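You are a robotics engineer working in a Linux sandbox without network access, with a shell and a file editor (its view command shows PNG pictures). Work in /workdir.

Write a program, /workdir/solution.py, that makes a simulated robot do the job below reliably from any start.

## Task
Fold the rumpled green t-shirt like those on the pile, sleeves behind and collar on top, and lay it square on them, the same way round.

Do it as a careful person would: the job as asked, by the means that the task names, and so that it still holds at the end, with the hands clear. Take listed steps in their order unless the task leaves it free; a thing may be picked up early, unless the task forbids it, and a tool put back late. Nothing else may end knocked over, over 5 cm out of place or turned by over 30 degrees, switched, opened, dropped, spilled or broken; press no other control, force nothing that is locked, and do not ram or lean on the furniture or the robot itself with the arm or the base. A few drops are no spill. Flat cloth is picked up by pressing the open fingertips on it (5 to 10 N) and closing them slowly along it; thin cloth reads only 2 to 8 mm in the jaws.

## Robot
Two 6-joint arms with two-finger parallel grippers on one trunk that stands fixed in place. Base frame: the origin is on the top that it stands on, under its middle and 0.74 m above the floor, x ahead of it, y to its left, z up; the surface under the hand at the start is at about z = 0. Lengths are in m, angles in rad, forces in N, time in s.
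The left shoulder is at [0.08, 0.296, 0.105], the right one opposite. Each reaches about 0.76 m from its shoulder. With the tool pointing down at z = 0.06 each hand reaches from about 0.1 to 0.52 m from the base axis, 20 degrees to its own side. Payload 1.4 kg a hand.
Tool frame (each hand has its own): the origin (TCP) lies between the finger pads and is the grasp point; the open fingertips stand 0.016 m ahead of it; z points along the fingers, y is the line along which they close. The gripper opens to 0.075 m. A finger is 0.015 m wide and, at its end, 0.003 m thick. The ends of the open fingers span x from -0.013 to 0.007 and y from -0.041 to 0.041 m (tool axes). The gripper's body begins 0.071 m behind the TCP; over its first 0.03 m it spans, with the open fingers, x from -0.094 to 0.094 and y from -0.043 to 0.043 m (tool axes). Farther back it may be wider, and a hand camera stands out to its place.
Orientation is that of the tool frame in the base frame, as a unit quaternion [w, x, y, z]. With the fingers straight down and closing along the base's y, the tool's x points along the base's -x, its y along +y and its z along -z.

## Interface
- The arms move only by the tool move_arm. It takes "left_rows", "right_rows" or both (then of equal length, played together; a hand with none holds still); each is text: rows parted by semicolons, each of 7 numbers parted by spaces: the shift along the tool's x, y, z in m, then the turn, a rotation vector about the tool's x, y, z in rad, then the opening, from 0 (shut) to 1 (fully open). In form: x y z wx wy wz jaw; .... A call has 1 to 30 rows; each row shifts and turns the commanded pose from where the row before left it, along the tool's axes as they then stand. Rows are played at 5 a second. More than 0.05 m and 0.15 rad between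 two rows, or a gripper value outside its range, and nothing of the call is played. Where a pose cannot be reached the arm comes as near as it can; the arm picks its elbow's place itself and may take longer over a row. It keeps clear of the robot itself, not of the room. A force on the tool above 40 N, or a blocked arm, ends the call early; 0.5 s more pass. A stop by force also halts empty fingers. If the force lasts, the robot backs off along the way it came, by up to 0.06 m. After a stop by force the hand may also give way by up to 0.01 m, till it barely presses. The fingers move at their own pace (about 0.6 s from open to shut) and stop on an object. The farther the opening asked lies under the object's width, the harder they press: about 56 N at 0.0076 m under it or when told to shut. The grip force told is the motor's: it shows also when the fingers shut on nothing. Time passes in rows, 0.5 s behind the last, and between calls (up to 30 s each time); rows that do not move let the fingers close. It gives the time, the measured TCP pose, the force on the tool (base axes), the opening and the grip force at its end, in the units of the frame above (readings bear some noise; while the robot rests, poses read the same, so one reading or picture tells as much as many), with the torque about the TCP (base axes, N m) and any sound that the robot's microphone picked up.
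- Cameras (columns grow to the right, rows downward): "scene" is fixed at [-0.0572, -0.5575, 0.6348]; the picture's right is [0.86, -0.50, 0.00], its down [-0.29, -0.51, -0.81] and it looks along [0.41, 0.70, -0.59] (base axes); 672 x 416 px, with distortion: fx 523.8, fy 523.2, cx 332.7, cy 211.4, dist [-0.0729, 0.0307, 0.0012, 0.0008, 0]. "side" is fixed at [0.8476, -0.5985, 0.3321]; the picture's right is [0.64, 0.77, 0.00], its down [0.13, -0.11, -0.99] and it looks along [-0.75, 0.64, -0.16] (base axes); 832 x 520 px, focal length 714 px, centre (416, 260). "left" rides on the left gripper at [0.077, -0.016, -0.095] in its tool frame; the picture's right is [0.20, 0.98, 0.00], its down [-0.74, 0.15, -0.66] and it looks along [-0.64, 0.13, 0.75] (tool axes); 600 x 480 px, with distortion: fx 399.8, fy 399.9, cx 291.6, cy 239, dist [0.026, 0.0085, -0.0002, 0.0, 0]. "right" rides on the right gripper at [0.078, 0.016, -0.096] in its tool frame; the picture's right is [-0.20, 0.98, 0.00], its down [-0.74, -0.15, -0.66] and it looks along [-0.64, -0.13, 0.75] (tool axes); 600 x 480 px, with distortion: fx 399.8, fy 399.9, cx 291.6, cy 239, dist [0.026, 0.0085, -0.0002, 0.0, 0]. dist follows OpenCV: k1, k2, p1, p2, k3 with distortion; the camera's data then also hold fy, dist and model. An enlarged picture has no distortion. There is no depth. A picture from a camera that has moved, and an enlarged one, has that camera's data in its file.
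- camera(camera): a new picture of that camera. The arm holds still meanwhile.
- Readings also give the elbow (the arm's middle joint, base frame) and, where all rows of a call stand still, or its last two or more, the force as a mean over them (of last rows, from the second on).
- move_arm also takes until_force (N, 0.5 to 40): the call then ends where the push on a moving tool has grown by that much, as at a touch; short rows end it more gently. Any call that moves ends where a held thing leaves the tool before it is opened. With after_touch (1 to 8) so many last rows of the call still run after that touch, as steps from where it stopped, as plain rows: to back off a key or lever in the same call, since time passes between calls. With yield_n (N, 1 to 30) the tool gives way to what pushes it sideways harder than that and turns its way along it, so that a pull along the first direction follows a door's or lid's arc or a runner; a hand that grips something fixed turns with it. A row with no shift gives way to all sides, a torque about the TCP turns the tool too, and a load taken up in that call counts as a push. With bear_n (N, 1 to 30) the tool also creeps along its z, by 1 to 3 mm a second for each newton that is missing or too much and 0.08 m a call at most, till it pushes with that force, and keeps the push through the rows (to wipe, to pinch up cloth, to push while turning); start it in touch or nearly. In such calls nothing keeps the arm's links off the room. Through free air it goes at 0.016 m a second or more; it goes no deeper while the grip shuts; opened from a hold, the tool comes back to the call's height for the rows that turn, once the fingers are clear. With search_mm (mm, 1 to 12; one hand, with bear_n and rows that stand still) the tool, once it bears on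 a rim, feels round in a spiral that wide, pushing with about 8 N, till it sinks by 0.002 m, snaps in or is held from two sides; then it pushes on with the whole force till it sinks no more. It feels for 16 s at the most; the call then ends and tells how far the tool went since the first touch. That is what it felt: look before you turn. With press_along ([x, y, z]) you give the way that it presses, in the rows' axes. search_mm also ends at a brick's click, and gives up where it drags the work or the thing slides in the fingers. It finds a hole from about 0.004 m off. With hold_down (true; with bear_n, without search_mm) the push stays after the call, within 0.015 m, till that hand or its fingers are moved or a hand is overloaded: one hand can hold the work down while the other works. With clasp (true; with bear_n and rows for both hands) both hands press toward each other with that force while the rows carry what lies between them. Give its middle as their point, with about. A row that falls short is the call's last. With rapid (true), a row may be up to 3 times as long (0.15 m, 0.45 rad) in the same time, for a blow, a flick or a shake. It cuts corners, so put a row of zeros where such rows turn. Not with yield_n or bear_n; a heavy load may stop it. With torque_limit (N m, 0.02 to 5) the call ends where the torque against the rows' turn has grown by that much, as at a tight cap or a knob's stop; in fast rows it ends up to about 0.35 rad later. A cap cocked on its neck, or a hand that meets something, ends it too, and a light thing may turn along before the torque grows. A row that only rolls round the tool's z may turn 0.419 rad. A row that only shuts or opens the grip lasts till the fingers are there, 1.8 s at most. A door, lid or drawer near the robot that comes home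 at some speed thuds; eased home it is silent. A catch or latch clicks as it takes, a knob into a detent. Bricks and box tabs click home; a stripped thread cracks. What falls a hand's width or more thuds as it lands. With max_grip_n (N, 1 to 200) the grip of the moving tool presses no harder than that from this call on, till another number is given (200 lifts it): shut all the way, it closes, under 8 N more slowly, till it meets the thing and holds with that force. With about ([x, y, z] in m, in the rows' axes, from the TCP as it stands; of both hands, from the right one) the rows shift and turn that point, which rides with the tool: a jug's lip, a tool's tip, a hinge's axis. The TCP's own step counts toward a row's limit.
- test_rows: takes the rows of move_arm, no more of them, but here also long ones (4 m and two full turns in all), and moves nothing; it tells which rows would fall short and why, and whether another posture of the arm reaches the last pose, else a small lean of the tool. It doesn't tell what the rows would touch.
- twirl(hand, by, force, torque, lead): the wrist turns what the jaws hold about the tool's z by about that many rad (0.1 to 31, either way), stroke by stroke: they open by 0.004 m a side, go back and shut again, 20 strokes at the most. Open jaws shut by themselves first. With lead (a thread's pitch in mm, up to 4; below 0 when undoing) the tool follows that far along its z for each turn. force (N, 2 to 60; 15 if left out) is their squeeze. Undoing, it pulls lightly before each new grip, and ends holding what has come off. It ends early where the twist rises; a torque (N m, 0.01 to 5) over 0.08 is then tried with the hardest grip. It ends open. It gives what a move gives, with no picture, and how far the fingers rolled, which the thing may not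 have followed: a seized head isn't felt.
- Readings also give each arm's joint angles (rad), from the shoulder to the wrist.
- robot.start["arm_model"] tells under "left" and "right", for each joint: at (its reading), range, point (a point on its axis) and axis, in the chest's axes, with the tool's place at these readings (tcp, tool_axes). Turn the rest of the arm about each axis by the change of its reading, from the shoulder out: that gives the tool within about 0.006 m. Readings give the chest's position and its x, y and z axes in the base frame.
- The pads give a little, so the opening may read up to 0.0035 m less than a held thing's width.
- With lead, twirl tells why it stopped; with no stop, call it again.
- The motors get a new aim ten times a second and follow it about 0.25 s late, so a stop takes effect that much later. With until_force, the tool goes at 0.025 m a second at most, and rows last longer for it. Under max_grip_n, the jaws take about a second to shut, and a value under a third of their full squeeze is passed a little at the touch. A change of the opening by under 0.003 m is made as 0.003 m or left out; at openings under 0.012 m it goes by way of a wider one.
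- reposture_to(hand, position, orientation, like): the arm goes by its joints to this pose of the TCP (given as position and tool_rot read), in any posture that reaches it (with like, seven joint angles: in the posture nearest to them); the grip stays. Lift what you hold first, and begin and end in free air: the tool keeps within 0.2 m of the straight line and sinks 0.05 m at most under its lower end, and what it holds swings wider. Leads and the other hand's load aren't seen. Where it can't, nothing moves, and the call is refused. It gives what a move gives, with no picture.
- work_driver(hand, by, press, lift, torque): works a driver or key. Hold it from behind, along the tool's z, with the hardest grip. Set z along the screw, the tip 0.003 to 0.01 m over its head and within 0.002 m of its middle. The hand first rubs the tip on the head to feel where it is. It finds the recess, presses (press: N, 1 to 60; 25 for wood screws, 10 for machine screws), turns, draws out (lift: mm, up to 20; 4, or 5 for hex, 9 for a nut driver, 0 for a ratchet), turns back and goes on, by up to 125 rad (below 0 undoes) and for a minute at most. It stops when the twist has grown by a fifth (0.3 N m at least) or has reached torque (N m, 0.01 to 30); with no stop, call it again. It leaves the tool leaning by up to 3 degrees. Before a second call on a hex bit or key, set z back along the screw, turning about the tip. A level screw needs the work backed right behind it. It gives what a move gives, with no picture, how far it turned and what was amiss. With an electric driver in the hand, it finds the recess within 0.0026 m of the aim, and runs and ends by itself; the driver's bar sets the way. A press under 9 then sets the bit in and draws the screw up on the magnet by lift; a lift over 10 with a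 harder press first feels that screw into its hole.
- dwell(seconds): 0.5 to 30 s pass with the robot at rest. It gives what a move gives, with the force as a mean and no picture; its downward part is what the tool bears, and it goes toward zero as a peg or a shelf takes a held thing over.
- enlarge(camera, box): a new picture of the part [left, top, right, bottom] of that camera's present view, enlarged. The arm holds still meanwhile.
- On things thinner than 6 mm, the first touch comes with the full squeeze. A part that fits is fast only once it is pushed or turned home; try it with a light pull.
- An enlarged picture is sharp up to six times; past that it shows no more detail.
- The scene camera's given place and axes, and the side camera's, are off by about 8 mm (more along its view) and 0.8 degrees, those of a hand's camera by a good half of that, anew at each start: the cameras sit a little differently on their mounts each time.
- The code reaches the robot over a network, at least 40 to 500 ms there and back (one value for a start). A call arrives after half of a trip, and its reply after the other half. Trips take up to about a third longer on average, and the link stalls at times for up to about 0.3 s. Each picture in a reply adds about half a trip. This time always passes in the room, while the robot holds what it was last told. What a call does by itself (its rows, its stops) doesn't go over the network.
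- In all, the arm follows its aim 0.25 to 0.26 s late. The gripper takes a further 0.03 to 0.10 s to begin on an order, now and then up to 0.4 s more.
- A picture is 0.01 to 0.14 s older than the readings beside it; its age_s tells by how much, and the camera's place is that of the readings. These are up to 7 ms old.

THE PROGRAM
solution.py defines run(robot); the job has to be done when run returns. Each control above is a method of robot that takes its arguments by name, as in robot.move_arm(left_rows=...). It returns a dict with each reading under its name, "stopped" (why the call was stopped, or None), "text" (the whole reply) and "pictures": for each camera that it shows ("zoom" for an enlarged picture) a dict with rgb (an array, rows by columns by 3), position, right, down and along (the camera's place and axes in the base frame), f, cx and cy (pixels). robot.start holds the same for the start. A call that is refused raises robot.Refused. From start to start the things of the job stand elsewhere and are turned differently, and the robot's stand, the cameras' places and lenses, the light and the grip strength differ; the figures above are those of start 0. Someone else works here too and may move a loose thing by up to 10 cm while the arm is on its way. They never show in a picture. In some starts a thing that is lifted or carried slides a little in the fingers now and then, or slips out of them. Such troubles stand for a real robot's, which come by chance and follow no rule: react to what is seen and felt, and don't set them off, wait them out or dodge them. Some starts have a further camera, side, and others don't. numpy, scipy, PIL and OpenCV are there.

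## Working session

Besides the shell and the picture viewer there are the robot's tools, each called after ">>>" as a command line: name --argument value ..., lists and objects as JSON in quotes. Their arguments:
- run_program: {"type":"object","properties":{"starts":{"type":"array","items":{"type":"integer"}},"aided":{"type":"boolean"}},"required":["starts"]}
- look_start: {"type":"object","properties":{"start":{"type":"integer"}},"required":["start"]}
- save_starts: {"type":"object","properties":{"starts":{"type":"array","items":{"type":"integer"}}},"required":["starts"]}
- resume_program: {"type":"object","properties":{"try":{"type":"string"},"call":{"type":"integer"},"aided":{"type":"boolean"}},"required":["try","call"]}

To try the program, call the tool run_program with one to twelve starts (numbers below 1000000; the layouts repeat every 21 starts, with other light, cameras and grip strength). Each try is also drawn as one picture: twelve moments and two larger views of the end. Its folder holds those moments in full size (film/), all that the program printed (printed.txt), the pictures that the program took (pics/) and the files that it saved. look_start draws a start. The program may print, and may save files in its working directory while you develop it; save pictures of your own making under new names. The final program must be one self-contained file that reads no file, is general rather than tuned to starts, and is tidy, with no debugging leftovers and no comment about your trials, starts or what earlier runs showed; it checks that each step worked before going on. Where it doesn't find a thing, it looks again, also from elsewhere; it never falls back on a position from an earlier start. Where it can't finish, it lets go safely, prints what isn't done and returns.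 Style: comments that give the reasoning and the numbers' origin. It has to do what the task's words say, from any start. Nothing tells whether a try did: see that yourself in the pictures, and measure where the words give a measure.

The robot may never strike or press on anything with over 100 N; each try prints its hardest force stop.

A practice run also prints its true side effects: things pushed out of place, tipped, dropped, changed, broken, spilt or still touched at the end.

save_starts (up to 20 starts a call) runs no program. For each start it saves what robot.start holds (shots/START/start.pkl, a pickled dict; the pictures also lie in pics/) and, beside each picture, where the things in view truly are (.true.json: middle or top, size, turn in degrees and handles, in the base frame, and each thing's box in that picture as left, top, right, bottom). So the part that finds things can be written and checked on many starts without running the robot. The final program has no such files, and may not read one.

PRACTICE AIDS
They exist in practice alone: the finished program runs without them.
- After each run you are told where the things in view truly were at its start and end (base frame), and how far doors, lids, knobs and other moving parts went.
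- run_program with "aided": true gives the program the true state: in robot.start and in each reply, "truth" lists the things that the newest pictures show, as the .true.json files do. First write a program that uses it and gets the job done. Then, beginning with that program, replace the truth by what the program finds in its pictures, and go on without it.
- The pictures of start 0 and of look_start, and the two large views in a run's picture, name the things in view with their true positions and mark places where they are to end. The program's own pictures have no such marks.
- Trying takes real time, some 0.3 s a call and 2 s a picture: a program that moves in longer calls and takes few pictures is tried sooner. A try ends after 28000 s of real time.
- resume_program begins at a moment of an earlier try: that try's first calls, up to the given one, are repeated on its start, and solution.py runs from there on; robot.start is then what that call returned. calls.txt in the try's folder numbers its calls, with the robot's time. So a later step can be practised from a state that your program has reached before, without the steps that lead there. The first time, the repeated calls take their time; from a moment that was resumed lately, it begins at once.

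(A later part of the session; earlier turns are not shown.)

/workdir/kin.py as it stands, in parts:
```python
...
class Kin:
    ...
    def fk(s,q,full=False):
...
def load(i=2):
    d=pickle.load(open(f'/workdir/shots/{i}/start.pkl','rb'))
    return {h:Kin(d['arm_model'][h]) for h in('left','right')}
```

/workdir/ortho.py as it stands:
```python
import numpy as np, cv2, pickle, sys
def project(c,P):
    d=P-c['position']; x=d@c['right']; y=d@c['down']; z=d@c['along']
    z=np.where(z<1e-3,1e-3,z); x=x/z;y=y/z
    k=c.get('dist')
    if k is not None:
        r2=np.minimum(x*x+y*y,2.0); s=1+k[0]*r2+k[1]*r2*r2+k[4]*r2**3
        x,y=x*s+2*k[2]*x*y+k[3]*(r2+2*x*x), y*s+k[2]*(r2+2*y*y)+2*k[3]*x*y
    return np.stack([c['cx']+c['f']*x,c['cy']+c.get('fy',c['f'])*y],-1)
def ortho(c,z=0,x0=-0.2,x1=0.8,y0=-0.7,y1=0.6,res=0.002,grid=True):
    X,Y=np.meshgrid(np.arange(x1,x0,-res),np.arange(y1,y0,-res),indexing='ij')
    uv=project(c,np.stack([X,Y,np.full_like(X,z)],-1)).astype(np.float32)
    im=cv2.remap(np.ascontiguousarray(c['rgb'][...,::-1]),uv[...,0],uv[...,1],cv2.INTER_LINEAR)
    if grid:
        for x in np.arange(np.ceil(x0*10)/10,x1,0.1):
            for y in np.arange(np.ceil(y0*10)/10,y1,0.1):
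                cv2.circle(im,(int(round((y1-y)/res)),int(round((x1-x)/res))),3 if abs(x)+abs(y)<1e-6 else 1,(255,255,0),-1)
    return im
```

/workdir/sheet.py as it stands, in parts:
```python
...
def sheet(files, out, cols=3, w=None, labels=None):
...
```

View /workdir/v/a.png

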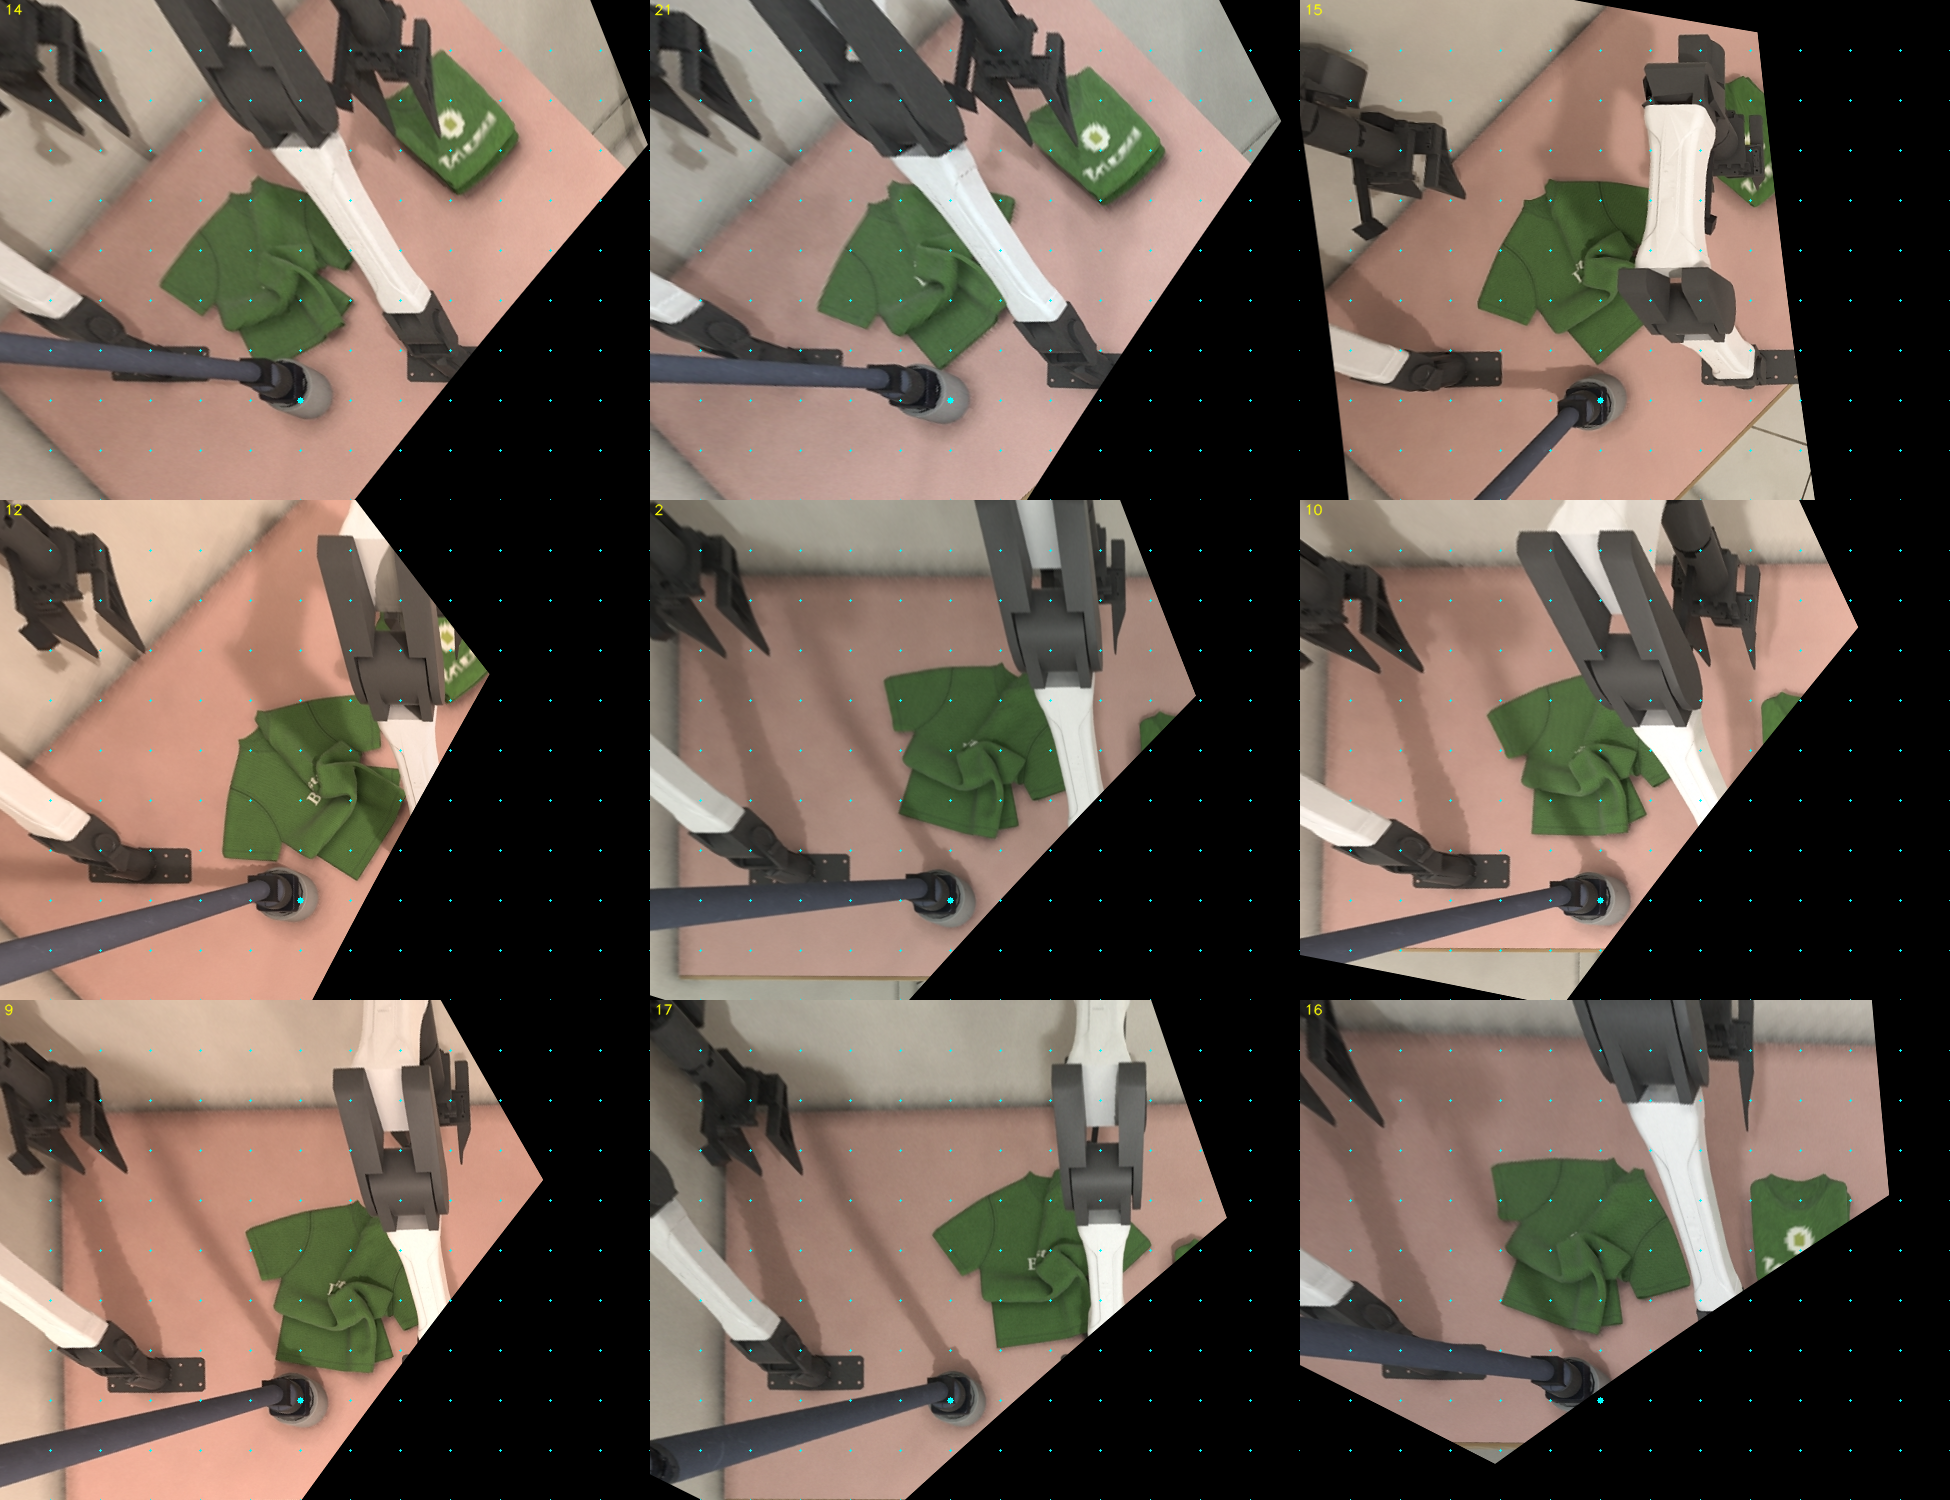

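```bash
cd /workdir; cat > views.py <<'E'
from kin import *
import sys
K=load()
rng=np.random.default_rng(0)
def cam(h,p,R):
    s=1 if h=='left' else -1
    pos=p+R@np.array([0.077,-0.016*s,-0.095]); right=R@np.array([0.2*s,0.98,0]); down=R@np.array([-0.74,0.15*s,-0.66]); al=R@np.array([-0.64,0.13*s,0.75])
    return pos,right,down,al
import cv2
def fmask(h):
    im=cv2.imread(f'shots/3/pics/000_{h}.png'); g=im.max(2); m=(g<100).astype(np.uint8); m[:140]=0
    return cv2.dilate(m,np.ones((15,15)))>0
X,Y=np.meshgrid(np.linspace(0.08,0.56,13),np.linspace(-0.28,0.28,15)); G=np.stack([X.ravel(),Y.ravel(),0*X.ravel()],1)
def score(h,q,M):
    p,R,P,A=K[h].fk(q,True)
    pos,r,d,a=cam(h,p,R); v=G-pos; z=v@a
    u=291+400*(v@r)/np.maximum(z,1e-3); w=239+400*(v@d)/np.maximum(z,1e-3)
    ok=(z>0)&(u>0)&(u<599)&(w>0)&(w<479)
    ok[ok]=~M[w[ok].astype(int),u[ok].astype(int)]
    el=-v[:,2]/np.linalg.norm(v,axis=1)
    pts=np.r_[P[2:],[p],[pos]]
    pen=np.maximum(0,(pts[:,0]+pts[:,1])/1.414-0.49).max()+np.maximum(0,pts[:,0]-0.5).max()+np.maximum(0,0.12-pts[:,2]).max()+np.maximum(0,0.15-np.hypot(pts[:,0],pts[:,1])).max()
    return (ok*el).mean()-5*pen, ok.mean(), p, pos, a, R
for h in K:
    M=fmask(h); k=K[h]; res=[]
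    lo=k.rng[:,0]+0.05; hi=k.rng[:,1]-0.05
    for t in range(8):
        Q=rng.uniform(lo,hi,(600,6)); S=[score(h,q,M)[0] for q in Q]; q=Q[np.argmax(S)]; s=max(S)
        for it in range(1500):
            q2=np.clip(q+rng.normal(0,0.1,6)*rng.random(),lo,hi); s2=score(h,q2,M)[0]
            if s2>s: q,s=q2,s2
        r=score(h,q,M); print(h,round(s,2),round(r[1],2),q.round(2),'tcp',r[2].round(2),'cam',r[3].round(2),r[4].round(2),'z',r[5][:,2].round(2))
E
python3 views.py
```

```text
left 0.74 0.87 [ 0.05 -0.5   1.59  1.43  0.76  1.81] tcp [0.24 0.14 0.38] cam [0.2  0.16 0.5 ] [ 0.32 -0.15 -0.93] z [ 0.36 -0.75 -0.56]
left 0.75 0.84 [ 0.23 -0.08  1.15  1.49  0.88  1.89] tcp [0.31 0.1  0.4 ] cam [0.29 0.11 0.52] [ 0.23 -0.1  -0.96] z [ 0.26 -0.72 -0.64]
left 0.68 0.84 [ 0.05 -0.61  1.98  1.14  0.61  1.72] tcp [0.23 0.13 0.32] cam [0.19 0.17 0.43] [ 0.35 -0.29 -0.89] z [ 0.29 -0.84 -0.46]
left 0.6 0.67 [ 1.26  0.19  1.23  1.49  2.34 -2.01] tcp [0.31 0.   0.31] cam [0.29 0.01 0.43] [ 0.09 -0.06 -0.99] z [ 0.72  0.04 -0.7 ]
left 0.71 0.89 [ 0.12 -0.91  1.72  1.47  0.87  1.99] tcp [0.14 0.15 0.38] cam [0.08 0.17 0.49] [ 0.44 -0.13 -0.88] z [ 0.5  -0.71 -0.49]
left 0.34 0.52 [ 2.52  0.01  1.78 -0.8   3.06  1.93] tcp [-0.15 -0.05  0.46] cam [-0.23  0.02  0.52] [ 0.64 -0.52 -0.56] z [ 0.52 -0.85  0.05]
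left 0.75 0.87 [ 0.09 -0.36  1.47  1.47  0.76  1.79] tcp [0.26 0.13 0.39] cam [0.22 0.15 0.5 ] [ 0.27 -0.16 -0.94] z [ 0.3  -0.76 -0.58]
left 0.76 0.88 [ 0.32 -0.51  1.43  1.48  0.94  2.01] tcp [0.2  0.12 0.41] cam [0.16 0.14 0.52] [ 0.31 -0.12 -0.94] z [ 0.34 -0.73 -0.6 ]
right 0.65 0.87 [ 1.04 -0.87  1.78  1.35  2.14 -2.  ] tcp [ 0.23 -0.25  0.36] cam [ 0.2  -0.32  0.46] [ 0.22  0.63 -0.74] z [ 0.79  0.29 -0.54]
right 0.74 0.9 [ 0.49 -0.67  1.48  1.48  1.03  2.01] tcp [ 0.14 -0.12  0.41] cam [ 0.09 -0.14  0.52] [ 0.41  0.15 -0.89] z [ 0.33  0.76 -0.56]
right 0.75 0.86 [ 0.17 -0.32  1.3   1.48  0.84  1.95] tcp [ 0.26 -0.12  0.42] cam [ 0.23 -0.14  0.54] [ 0.29  0.14 -0.94] z [ 0.35  0.73 -0.58]
right 0.68 0.84 [ 1.76 -0.67  1.97  1.49  2.55 -2.01] tcp [ 0.19 -0.13  0.32] cam [ 0.16 -0.16  0.43] [ 0.23  0.23 -0.94] z [ 0.78  0.34 -0.52]
right 0.72 0.86 [ 0.29 -0.65  1.65  1.36  0.91  1.93] tcp [ 0.18 -0.12  0.38] cam [ 0.14 -0.14  0.49] [ 0.38  0.14 -0.91] z [ 0.36  0.75 -0.56]
right 0.5 0.73 [ 0.82 -0.38  1.76  1.49  1.18  0.6 ] tcp [ 0.12 -0.11  0.24] cam [ 0.05 -0.16  0.33] [ 0.57  0.39 -0.71] z [-0.1   0.44 -0.89]
right 0.69 0.86 [-0.06 -0.66  1.83  1.45  0.56  1.54] tcp [ 0.19 -0.14  0.36] cam [ 0.14 -0.18  0.46] [ 0.39  0.27 -0.87] z [ 0.31  0.83 -0.46]
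right 0.69 0.85 [ 0.99 -0.51  1.38  1.48  2.13 -2.01] tcp [ 0.27 -0.21  0.42] cam [ 0.24 -0.28  0.51] [ 0.2   0.56 -0.79] z [ 0.77  0.21 -0.6 ]
```

```bash
cd /workdir; cat > base.py <<'E'
import time, pickle
import numpy as np, cv2
from scipy.spatial.transform import Rotation as Rot
HANDS=('left','right')
def rv(v): return Rot.from_rotvec(v).as_matrix()
def vr(R): return Rot.from_matrix(R).as_rotvec()
def quat(q): return Rot.from_quat([q[1],q[2],q[3],q[0]]).as_matrix()
DOWN=np.diag([-1,1,-1.])
class Kin:
    def __init__(s,m,chest):
        k=[0,1,3,4,5,6]
        s.at=np.array(m['at'])[k]; s.rng=np.array(m['range'])[k]
        s.pt=np.array(m['point'])[k]+chest; s.ax=np.array(m['axis'])[k]; s.ax/=np.linalg.norm(s.ax,axis=1)[:,None]
        s.tcp=np.array(m['tcp'])+chest; s.R0=Rot.from_matrix(np.array(m['tool_axes']).T).as_matrix()
    def fk(s,q,full=False):
        R=np.eye(3); t=np.zeros(3); P=[];A=[]
        for i in range(6):
            P.append(R@s.pt[i]+t); A.append(R@s.ax[i])
            a=s.ax[i]; th=q[i]-s.at[i]
            K=np.array([[0,-a[2],a[1]],[a[2],0,-a[0]],[-a[1],a[0],0]])
            r=np.eye(3)+np.sin(th)*K+(1-np.cos(th))*K@K
            t=R@(s.pt[i]-r@s.pt[i])+t; R=R@r
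        p=R@s.tcp+t; Rt=R@s.R0
        return (p,Rt,np.array(P),np.array(A)) if full else (p,Rt)
    def ik(s,p,R,q=None,it=60):
        q=s.at.copy() if q is None else q.copy()
        for _ in range(it):
            pc,Rc,P,A=s.fk(q,True)
            e=np.r_[p-pc,0.2*vr(R@Rc.T)]
            if np.linalg.norm(e)<2e-4: break
            J=np.r_[np.cross(A,pc-P).T,0.2*A.T]
            dq=J.T@np.linalg.solve(J@J.T+1e-4*np.eye(6),e)
            q=np.clip(q+dq*min(1,0.4/np.abs(dq).max()),s.rng[:,0],s.rng[:,1])
        return q,np.linalg.norm(e)
class Bot:
    def __init__(s,robot):
        s.r=robot; s.last=robot.start; s.t0=time.time(); s.n=0; s.log=[]
        s.kin={h:Kin(s.model(h),np.array([0,0,0.1049])) for h in HANDS}
        s.cmd={h:s.pose(h) for h in HANDS}
        s.jaw={h:min(1,s.last[h+'_finger_gap']/0.075) for h in HANDS}
    def model(s,h):
        if 'arm_model' in s.r.start: return s.r.start['arm_model'][h]
        return pickle.load(open('/workdir/shots/2/start.pkl','rb'))['arm_model'][h]
    def pose(s,h): return np.array(s.last[h+'_position']),quat(s.last[h+'_tool_rot'])
    def q(s,h): return np.array(s.last[h+'_joint angles'])[[0,1,3,4,5,6]]
    def play(s,paths,**kw):
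        n=max(len(p) for p in paths.values())
        for a in range(0,n,30):
            args={}
            for h,path in paths.items():
                path=(list(path)+[path[-1]]*n)[:n][a:a+30]
                p0,R0=s.cmd[h]; rows=[]
                for p,R,j in path:
                    rows.append(' '.join(f'{x:.5f}' for x in [*(R0.T@(p-p0)),*vr(R0.T@R),j])); p0,R0=p,R
                args[h+'_rows']=';'.join(rows); s.cmd[h]=(p0,R0); s.jaw[h]=j
            t=time.time()
            s.last=s.r.move_arm(**args,**kw); s.n+=1
            L=s.last
            print(f"[{s.n}] real {time.time()-t:.1f} clock {L['clock']} rows {len(rows)} {kw} stopped {L['stopped']} pics {list(L.get('pictures',{}))}")
            for h in paths:
                p,R=s.pose(h)
                print('    ',h,p,'err',((p-s.cmd[h][0])*1000).round(1),np.degrees(vr(R@s.cmd[h][1].T)).round(1),'F',L[h+'_wrist_force'],'gap',L[h+'_finger_gap'],L[h+'_grasp_force'])
            if L['stopped']: break
        return s.last
    def line(s,h,p,R=None,jaw=None,step=0.04,n=None,frm=None):
        p0,R0=frm[:2] if frm else s.cmd[h]; R=R0 if R is None else R; jaw=s.jaw[h] if jaw is None else jaw
        p=np.array(p,float); w=vr(R0.T@R)
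        n=n or max(1,int(np.ceil(max(np.linalg.norm(p-p0)/step,np.linalg.norm(w)/0.14))))
        return [(p0+(p-p0)*k/n,R0@rv(w*k/n),jaw) for k in range(1,n+1)]
    def jpath(s,h,q,jaw=None):
        k=s.kin[h]; q0,_=k.ik(*s.cmd[h],s.q(h)); q=np.array(q); jaw=s.jaw[h] if jaw is None else jaw
        for n in range(1,80):
            P=[s.cmd[h]]+[k.fk(q0+(q-q0)*i/n) for i in range(1,n+1)]
            if all(np.linalg.norm(a[0]-b[0])<0.045 and np.linalg.norm(vr(a[1].T@b[1]))<0.14 for a,b in zip(P,P[1:])): break
        return [(p,R,jaw) for p,R in P[1:]]
    def pic(s,c,tag=''):
        t=time.time(); r=s.r.camera(camera=c); s.n+=1
        print(f'[{s.n}] pic {c} {tag} real {time.time()-t:.1f} clock',r.get('clock'))
        if 'truth' in r:
            for th in (r['truth']['things'] if isinstance(r['truth'],dict) else r['truth']):
                if th['name']=='green t-shirt': print('      ',{k:v for k,v in th.items() if k!='box'})
        pickle.dump(dict(r),open(f'pic_{s.n:03d}_{c}_{tag}.pkl','wb'))
        return r['pictures'][c]
def tool(yaw=0,pitch=0,head=None):
    """fingers down, turned by yaw about the vertical, then leaning so that the tips point toward heading by pitch"""
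    head=yaw if head is None else head
    return rv(np.radians(pitch)*np.array([np.sin(np.radians(head)),-np.cos(np.radians(head)),0]))@rv([0,0,np.radians(yaw)])@DOWN
E
cat > e1.py <<'E'
def run(robot):
    import os; print(os.getcwd(), os.path.exists('/workdir/base.py'))
    b=Bot(robot)
    for i in range(2):
        r=b.play({h:[(*b.cmd[h],1)]*2 for h in HANDS})
    print(r['text']); print(r.keys())
    b.play({'left':b.jpath('left',[0.25,-0.4,1.43,1.46,0.85,1.95]),'right':b.jpath('right',[-0.6,-0.4,1.4,1.46,1.2,1.0])})
    b.pic('left','top'); b.pic('scene','top')
    b.play({'left':b.jpath('left',[0.0,-0.6,1.43,1.46,1.2,1.0]),'right':b.jpath('right',[0.2,-0.4,1.4,1.46,0.85,1.95])})
    b.pic('right','top'); b.pic('scene','top')
    t=time.time(); r=robot.dwell(seconds=5); print('dwell',time.time()-t, r['text'])
    t=time.time(); r=robot.enlarge(camera='scene',box=[200,180,460,400]); print('enl',time.time()-t,{k:(v.shape if k=='rgb' else v) for k,v in r['pictures']['zoom'].items()})
E
cat base.py e1.py > solution.py
```

```text
(no output)
```

>>> run_program --starts '[0]' --aided true

```text
start 0: the program ran to its end; ended at 15 s after 10 calls; force stops 0; side effects: none; picture: runs/003_start0/film.png
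truly, at the start (base frame, m): green t-shirt middle [0.252, 0.024, 0.009], its own corners (two of the hem, then the upper outer ends) [[0.054, 0.009, 0.002], [0.245, -0.136, 0.002], [0.403, -0.12, 0.002], [0.18, 0.248, 0.003]], the middle of its top edge [0.404, 0.105, 0.002], 64% lying open; folded green t-shirt middle [0.506, -0.296, 0.031], turned -44.0 degrees; folded green t-shirt middle [0.519, -0.294, 0.01], turned -46.0 degrees
truly, at the end (base frame, m): green t-shirt middle [0.252, 0.024, 0.009], its own corners (two of the hem, then the upper outer ends) [[0.054, 0.009, 0.002], [0.245, -0.136, 0.002], [0.403, -0.12, 0.002], [0.18, 0.248, 0.003]], the middle of its top edge [0.404, 0.105, 0.002], 64% lying open
  {'name': 'green t-shirt', 'centre': [0.252, 0.024, 0.009], 'corners': [[0.168, 0.248, 0.003], [0.054, 0.009, 0.002], [0.397, -0.131, 0.003], [0.426, 0.103, 0.007]], 'top_z': 0.051, 'own_corners': [[0.054, 0.009, 0.002], [0.245, -0.136, 0.002], [0.403, -0.12, 0.002], [0.18, 0.248, 0.003]], 'lies_open': 0.64, 'neck': [0.404, 0.105, 0.002]}
[6] real 1.1 clock 8.5 rows 8 {} stopped None pics []
     left [0.2194 0.2043 0.3729] err [ 1.7 -0.9  0.4] [-0.1  0.2 -0.3] F [0.6, -2.7, -2.1] gap 0.0751 0.1
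     right [ 0.2408 -0.1204  0.4052] err [ 1.1 -0.1 -2.4] [-0.5 -0.5 -0.6] F [-0.9, -0.7, -4.2] gap 0.0751 0.1
[7] pic right top real 0.7 clock None
       {'name': 'green t-shirt', 'centre': [0.252, 0.024, 0.009], 'corners': [[0.168, 0.248, 0.003], [0.054, 0.009, 0.002], [0.397, -0.131, 0.003], [0.426, 0.103, 0.007]], 'top_z': 0.051, 'own_corners': [[0.054, 0.009, 0.002], [0.245, -0.136, 0.002], [0.403, -0.12, 0.002], [0.18, 0.248, 0.003]], 'lies_open': 0.64, 'neck': [0.404, 0.105, 0.002]}
[8] pic scene top real 0.6 clock None
       {'name': 'green t-shirt', 'centre': [0.252, 0.024, 0.009], 'corners': [[0.168, 0.248, 0.003], [0.054, 0.009, 0.002], [0.397, -0.131, 0.003], [0.426, 0.103, 0.007]], 'top_z': 0.051, 'own_corners': [[0.054, 0.009, 0.002], [0.245, -0.136, 0.002], [0.403, -0.12, 0.002], [0.18, 0.248, 0.003]], 'lies_open': 0.64, 'neck': [0.404, 0.105, 0.002]}
dwell 2.0628209114074707 clock: 14.8
left_position: [0.2196, 0.205, 0.3729]
left_tool_rot: [0.274, -0.363, 0.822, -0.342]
left_wrist_force: [-0.2, -1.3, -2.0]
left_mean force: [0.17, -1.47, -1.5]
left_torque: [-0.02, -0.03, 0.02]
left_finger_gap: 0.0751
left_grasp_force: 0.0
left_joint angles: [0.0, -0.593, 0.0, 1.428, 1.457, 1.197, 1.0]
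left_elbow: [-0.0678, 0.2999, 0.3241]
right_position: [0.2402, -0.1203, 0.406]
right_tool_rot: [-0.136, 0.604, 0.655, 0.434]
right_wrist_force: [-0.4, 0.2, -1.6]
right_mean force: [-0.67, -0.05, -2.47]
right_torque: [-0.01, -0.05, -0.03]
right_finger_gap: 0.0751
right_grasp_force: 0.0
right_joint angles: [0.208, -0.41, 0.0, 1.414, 1.445, 0.869, 1.96]
right_elbow: [-0.0242, -0.3181, 0.3469]
chest position: [-0.0001, 0.0, 0.1049]
chest axes: [[1.0, 0.0, 0.0], [0.0, 1.0, 0.0], [0.0, 0.0, 1.0]]
enl 0.7823998928070068 {'position': array([-0.0572, -0.5575,  0.6348]), 'right': array([ 0.865 , -0.5018,  0.    ]), 'down': array([-0.2937, -0.5063, -0.8108]), 'along': array([ 0.4068,  0.7013, -0.5854]), 'f': 978.2, 'cx': 341.3, 'cy': 59.0, 'age_s': 0.038, 'rgb': (416, 672, 3)}
```

```bash
cd /workdir; ls -R runs/003_start0 | head -60; cut -c1-220 runs/003_start0/printed.txt | head -50; cat runs/003_start0/calls.txt | cut -c1-200; cat > show.py <<'E'
import sys,glob,pickle
from ortho import *; from sheet import sheet
run=sorted(glob.glob(f'runs/{sys.argv[1]}*'))[-1] if len(sys.argv)>1 and sys.argv[1]!='-' else sorted(glob.glob('runs/*'))[-1]
mode=sys.argv[2] if len(sys.argv)>2 else 'ro'
pat=sys.argv[3] if len(sys.argv)>3 else ''
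ims=[];lab=[]
for f in sorted(glob.glob(run+'/**/pic_*.pkl',recursive=True)):
    if pat not in f: continue
    r=pickle.load(open(f,'rb'))
    for c,p in r['pictures'].items():
        if 'r' in mode: ims.append(np.ascontiguousarray(p['rgb'][...,::-1])); lab.append(f.split('/')[-1])
        if 'o' in mode:
            x1,y1,res=0.7,0.4,0.0015
            o=ortho(p,0.003,-0.02,x1,-0.5,y1,res)
            T=r.get('truth'); T=T['things'] if isinstance(T,dict) else (T or [])
            for t in T:
                for q in t.get('own_corners',[])+([t['neck']] if 'neck' in t else []): cv2.circle(o,(int((y1-q[1])/res),int((x1-q[0])/res)),3,(0,0,255),-1)
            ims.append(o); lab.append(f.split('/')[-1])
cols=int(sys.argv[4]) if len(sys.argv)>4 else 4
sheet(ims,'v/a.png',cols,min(600,1900//cols),lab); print(run,len(ims))
E
python3 show.py
```

```text
runs/003_start0:
calls.txt
film
film.png
pic_004_left_top.pkl
pic_005_scene_top.pkl
pic_007_right_top.pkl
pic_008_scene_top.pkl
pics
printed.txt
solution.py

runs/003_start0/film:
00_0s.png
01_0s.png
02_6s.png
03_6s.png
04_6s.png
05_6s.png
06_9s.png
07_9s.png
08_15s.png
09_15s.png
10_15s.png
11_15s.png

runs/003_start0/pics:
000_left.json
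000_left.png
000_right.json
000_right.png
000_scene.json
000_scene.png
000_side.json
000_side.png
005_left.json
005_left.png
006_scene.json
006_scene.png
008_right.json
008_right.png
009_scene.json
009_scene.png
012_zoom.json
012_zoom.png
/workdir/runs/003_start0 True
[1] real 0.5 clock 1.0 rows 2 {} stopped None pics []
     left [0.3853 0.2227 0.1409] err [0.1 0.2 0. ] [ 0.  -0.   0.1] F [-0.6, 0.0, 0.0] gap 0.0751 0.0
     right [ 0.398  -0.2962  0.1282] err [0.  0.2 0. ] [0. 0. 0.] F [-0.5, -0.1, 0.2] gap 0.0751 0.0
[2] real 0.5 clock 2.1 rows 2 {} stopped None pics []
     left [0.3853 0.2227 0.1409] err [0.1 0.2 0. ] [ 0.  -0.   0.1] F [0.5, -0.2, 0.0] gap 0.0751 0.1
     right [ 0.398  -0.2962  0.1282] err [0.  0.2 0. ] [0. 0. 0.] F [0.2, 0.3, 0.0] gap 0.0751 0.1
clock: 2.1
left_position: [0.3853, 0.2227, 0.1409]
left_tool_rot: [-0.013, 0.0, 1.0, 0.004]
left_wrist_force: [0.5, -0.2, 0.0]
left_mean force: [0.07, 0.03, -0.16]
left_torque: [0.02, 0.0, -0.02]
left_finger_gap: 0.0751
left_grasp_force: 0.1
left_joint angles: [0.208, 0.449, 0.0, 1.215, 1.506, 1.574, 0.208]
left_elbow: [0.192, 0.2721, 0.343]
right_position: [0.398, -0.2962, 0.1282]
right_tool_rot: [-0.001, 0.0, 1.0, 0.003]
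right_wrist_force: [0.2, 0.3, 0.0]
right_mean force: [0.18, 0.25, -0.14]
right_torque: [-0.02, 0.0, 0.04]
right_finger_gap: 0.0751
right_grasp_force: 0.1
right_joint angles: [0.007, 0.435, 0.0, 1.283, 1.426, 1.564, 0.007]
right_elbow: [0.1911, -0.299, 0.3448]
left joints allow a turn about the tool's z of: [2.269, -1.92]
right joints allow a turn about the tool's z of: [2.094, -2.094]
chest position: [-0.0001, 0.0, 0.1049]
chest axes: [[1.0, 0.0, 0.0], [0.0, 1.0, 0.0], [0.0, 0.0, 1.0]]
dict_keys(['stopped', 'text', 'clock', 'left_position', 'left_tool_rot', 'left_wrist_force', 'left_mean force', 'left_torque', 'left_finger_gap', 'left_grasp_force', 'left_joint angles', 'left_elbow', 'right_position', '
[3] real 1.6 clock 5.6 rows 14 {} stopped None pics []
     left [0.2308 0.1107 0.3994] err [-1.4 -0.3  0.6] [0.3 0.1 0.1] F [1.0, 1.8, 0.4] gap 0.0751 0.0
     right [ 0.2829 -0.339   0.3497] err [-2.5  0.4  1.1] [-0.4  0.4  0.4] F [-0.7, -0.2, 2.8] gap 0.0751 0.1
[4] pic left top real 0.9 clock None
       {'name': 'green t-shirt', 'centre': [0.252, 0.024, 0.009], 'corners': [[0.168, 0.248, 0.003], [0.054, 0.009, 0.002], [0.397, -0.131, 0.003], [0.426, 0.103, 0.007]], 'top_z': 0.051, 'own_corners': [[0.054, 0.009, 0
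[5] pic scene top real 0.6 clock None
       {'name': 'green t-shirt', 'centre': [0.252, 0.024, 0.009], 'corners': [[0.168, 0.248, 0.003], [0.054, 0.009, 0.002], [0.397, -0.131, 0.003], [0.426, 0.103, 0.007]], 'top_z': 0.051, 'own_corners': [[0.054, 0.009, 0
[6] real 1.1 clock 8.5 rows 8 {} stopped None pics []
     left [0.2194 0.2043 0.3729] err [ 1.7 -0.9  0.4] [-0.1  0.2 -0.3] F [0.6, -2.7, -2.1] gap 0.0751 0.1
     right [ 0.2408 -0.1204  0.4052] err [ 1.1 -0.1 -2.4] [-0.5 -0.5 -0.6] F [-0.9, -0.7, -4.2] gap 0.0751 0.1
[7] pic right top real 0.7 clock None
       {'name': 'green t-shirt', 'centre': [0.252, 0.024, 0.009], 'corners': [[0.168, 0.248, 0.003], [0.054, 0.009, 0.002], [0.397, -0.131, 0.003], [0.426, 0.103, 0.007]], 'top_z': 0.051, 'own_corners': [[0.054, 0.009, 0
[8] pic scene top real 0.6 clock None
       {'name': 'green t-shirt', 'centre': [0.252, 0.024, 0.009], 'corners': [[0.168, 0.248, 0.003], [0.054, 0.009, 0.002], [0.397, -0.131, 0.003], [0.426, 0.103, 0.007]], 'top_z': 0.051, 'own_corners': [[0.054, 0.009, 0
dwell 2.0628209114074707 clock: 14.8
left_position: [0.2196, 0.205, 0.3729]
left_tool_rot: [0.274, -0.363, 0.822, -0.342]
left_wrist_force: [-0.2, -1.3, -2.0]
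left_mean force: [0.17, -1.47, -1.5]
1 1.0 s move_arm
2 2.1 s move_arm
3 5.6 s move_arm
4 5.8 s camera
5 6.0 s camera
6 8.5 s move_arm
7 8.8 s camera
8 9.0 s camera
9 14.8 s dwell
10 14.9 s enlarge
runs/003_start0 8
```

View /workdir/v/a.png

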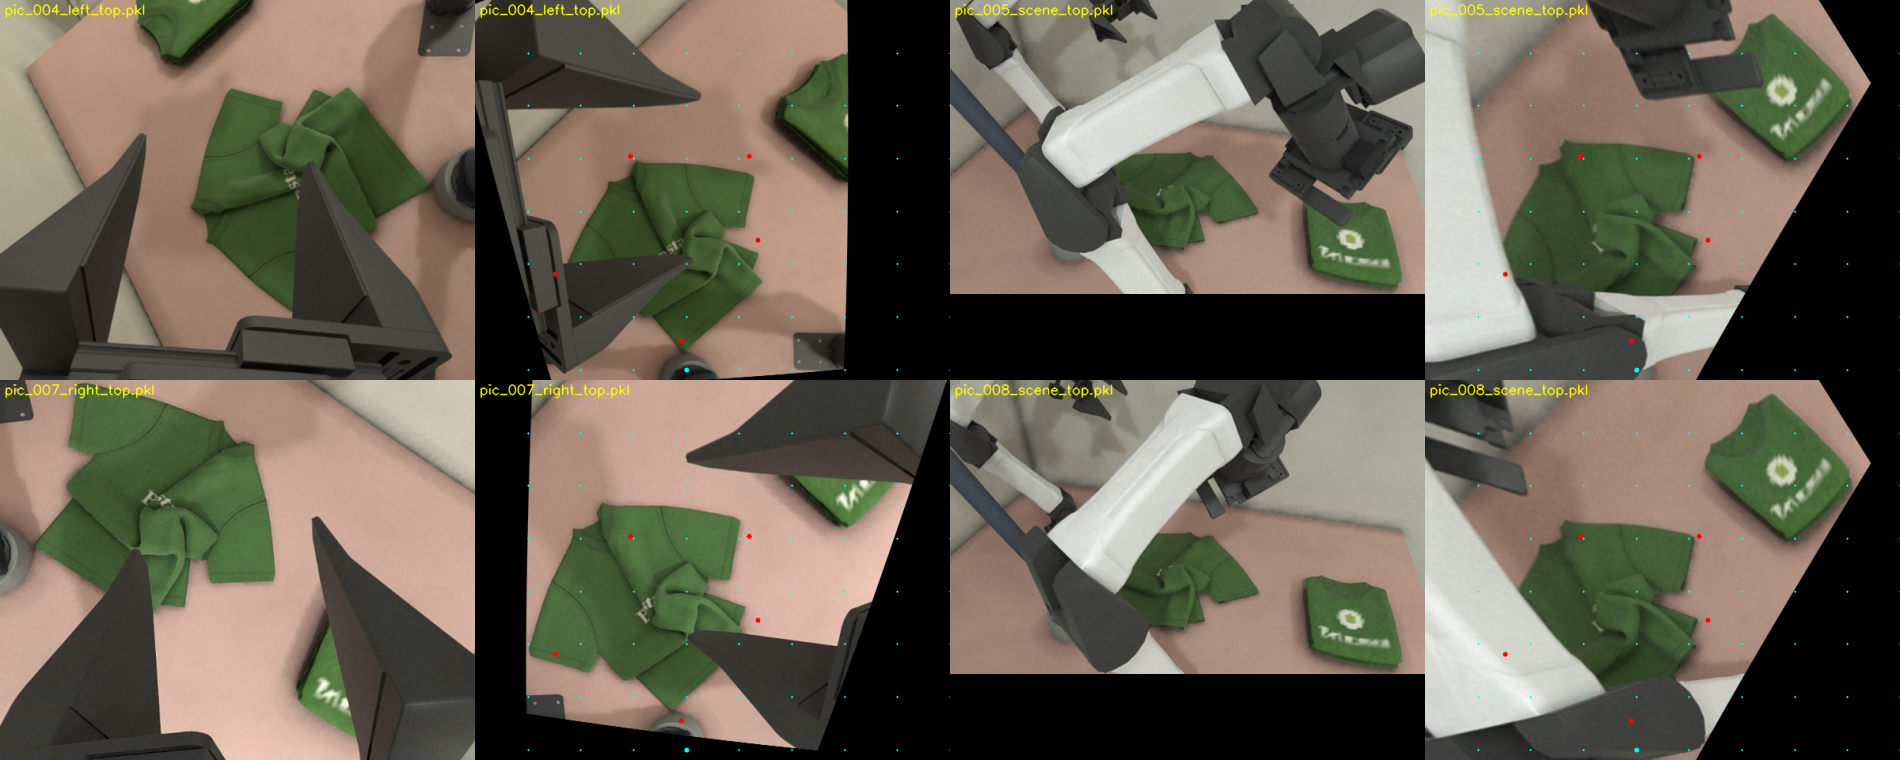

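```bash
cd /workdir; cat >> base.py <<'E'
def shirt_truth(r):
    T=r['truth']; T=T['things'] if isinstance(T,dict) else T
    return [t for t in T if t['name']=='green t-shirt'][0]
def sync(b,hs=HANDS):
    for h in hs: b.cmd[h]=b.pose(h)
E
cat > e2.py <<'E'
def run(robot):
    b=Bot(robot)
    t=shirt_truth(robot.start)
    c=np.array(t['centre']);n=np.array(t['neck']); a=np.arctan2(n[1]-c[1],n[0]-c[0]); A=rv([0,0,a]); c[2]=0
    G={'left':c+A@[0.115,0.115,0],'right':c+A@[0.125,-0.09,0]}
    a=np.degrees(a)
    Rg={'left':tool(a-90+20,10,-40),'right':tool(a+90-20,0)}
    print(G,a)
    for h in HANDS: print(h,b.kin[h].ik(G[h]+[0,0,0.02],Rg[h]))
    b.play({h:b.line(h,G[h]+[0,0,0.12],Rg[h]) for h in HANDS})
    b.play({h:b.line(h,G[h]+[0,0,0.05],Rg[h]) for h in HANDS})
    b.pic('left','above'); b.pic('right','above'); b.pic('side','above')
    for h in HANDS:
        r=b.play({h:b.line(h,G[h]+[0,0,-0.01],step=0.005)},until_force=5); print(r['text']); sync(b,[h])
        r=b.play({h:[(*b.cmd[h],1)]*3}); 
        r=b.play({h:[(*b.cmd[h],1)]*3+[(*b.cmd[h],j) for j in np.linspace(0.9,0,10)]+[(*b.cmd[h],0)]*2},bear_n=7); print(r['text']); sync(b,[h])
    b.pic('left','pinch'); b.pic('right','pinch'); b.pic('side','pinch')
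    b.play({h:b.line(h,G[h]+[0,0,0.12],step=0.02) for h in HANDS})
    b.pic('left','lift'); b.pic('right','lift'); b.pic('side','lift'); b.pic('scene','lift')
E
cat base.py e2.py > solution.py
```

```text
(no output)
```

>>> run_program --starts '[19]' --aided true

```text
start 19: the program ran to its end; ended at 32 s after 19 calls; force stops 0; side effects: promo tee is still touched; picture: runs/004_start19/film.png
truly, at the start (base frame, m): green t-shirt middle [0.3, 0.038, 0.009], its own corners (two of the hem, then the upper outer ends) [[0.129, 0.14, 0.002], [0.202, -0.089, 0.002], [0.341, -0.167, 0.002], [0.37, 0.263, 0.003]], the middle of its top edge [0.471, 0.017, 0.002], 64% lying open; folded green t-shirt middle [0.298, -0.417, 0.031], turned -89.0 degrees; folded green t-shirt middle [0.309, -0.424, 0.01], turned -91.0 degrees
truly, at the end (base frame, m): green t-shirt middle [0.333, 0.037, 0.025], its own corners (two of the hem, then the upper outer ends) [[0.131, 0.153, 0.002], [0.198, -0.084, 0.002], [0.397, -0.139, 0.064], [0.454, 0.191, 0.065]], the middle of its top edge [0.51, 0.036, 0.007], 58% lying open; folded green t-shirt middle [0.298, -0.417, 0.031], turned -89.0 degrees
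s': [[0.385, 0.279, 0.002], [0.131, 0.153, 0.002], [0.365, -0.191, 0.003], [0.504, -0.018, 0.003]], 'top_z': 0.046, 'own_corners': [[0.131, 0.153, 0.002], [0.198, -0.084, 0.002], [0.376, -0.185, 0.005], [0.395, 0.27, 0.003]], 'lies_open': 0.69, 'neck': [0.489, 0.037, 0.002]}
[14] pic side pinch real 1.6 clock None
       {'name': 'green t-shirt', 'centre': [0.316, 0.039, 0.008], 'corners': [[0.385, 0.279, 0.002], [0.131, 0.153, 0.002], [0.365, -0.191, 0.003], [0.504, -0.018, 0.003]], 'top_z': 0.046, 'own_corners': [[0.131, 0.153, 0.002], [0.198, -0.084, 0.002], [0.376, -0.185, 0.005], [0.395, 0.27, 0.003]], 'lies_open': 0.69, 'neck': [0.489, 0.037, 0.002]}
[15] real 8.1 clock 30.8 rows 6 {} stopped None pics []
     left [0.4281 0.1391 0.1219] err [-0.1  1.   1.9] [-0.6 -0.2 -0.2] F [-7.1, 3.8, -3.2] gap 0.0029 48.9
     right [ 0.4203 -0.0676  0.0927] err [  7.2  -1.  -27.3] [ 0.9 -1.4  0.1] F [-5.2, -3.3, -2.0] gap 0.0018 54.9
[16] pic left lift real 1.2 clock None
       {'name': 'green t-shirt', 'centre': [0.333, 0.037, 0.025], 'corners': [[0.446, 0.201, 0.053], [0.131, 0.153, 0.002], [0.198, -0.084, 0.002], [0.521, -0.017, 0.011]], 'top_z': 0.114, 'own_corners': [[0.131, 0.153, 0.002], [0.198, -0.084, 0.002], [0.398, -0.139, 0.064], [0.454, 0.191, 0.065]], 'lies_open': 0.58, 'neck': [0.511, 0.036, 0.007]}
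[17] pic right lift real 1.3 clock None
       {'name': 'green t-shirt', 'centre': [0.333, 0.037, 0.025], 'corners': [[0.446, 0.203, 0.055], [0.131, 0.153, 0.002], [0.198, -0.084, 0.002], [0.521, -0.017, 0.011]], 'top_z': 0.114, 'own_corners': [[0.131, 0.153, 0.002], [0.198, -0.084, 0.002], [0.396, -0.139, 0.065], [0.454, 0.192, 0.065]], 'lies_open': 0.58, 'neck': [0.51, 0.036, 0.007]}
[18] pic side lift real 1.5 clock None
       {'name': 'green t-shirt', 'centre': [0.333, 0.037, 0.025], 'corners': [[0.447, 0.202, 0.054], [0.131, 0.153, 0.002], [0.198, -0.084, 0.002], [0.521, -0.017, 0.011]], 'top_z': 0.114, 'own_corners': [[0.131, 0.153, 0.002], [0.198, -0.084, 0.002], [0.397, -0.139, 0.064], [0.454, 0.191, 0.065]], 'lies_open': 0.58, 'neck': [0.511, 0.036, 0.007]}
[19] pic scene lift real 1.4 clock None
       {'name': 'green t-shirt', 'centre': [0.333, 0.037, 0.025], 'corners': [[0.446, 0.202, 0.054], [0.131, 0.153, 0.002], [0.198, -0.084, 0.002], [0.521, -0.017, 0.011]], 'top_z': 0.114, 'own_corners': [[0.131, 0.153, 0.002], [0.198, -0.084, 0.002], [0.397, -0.139, 0.064], [0.454, 0.191, 0.065]], 'lies_open': 0.58, 'neck': [0.511, 0.036, 0.007]}
```

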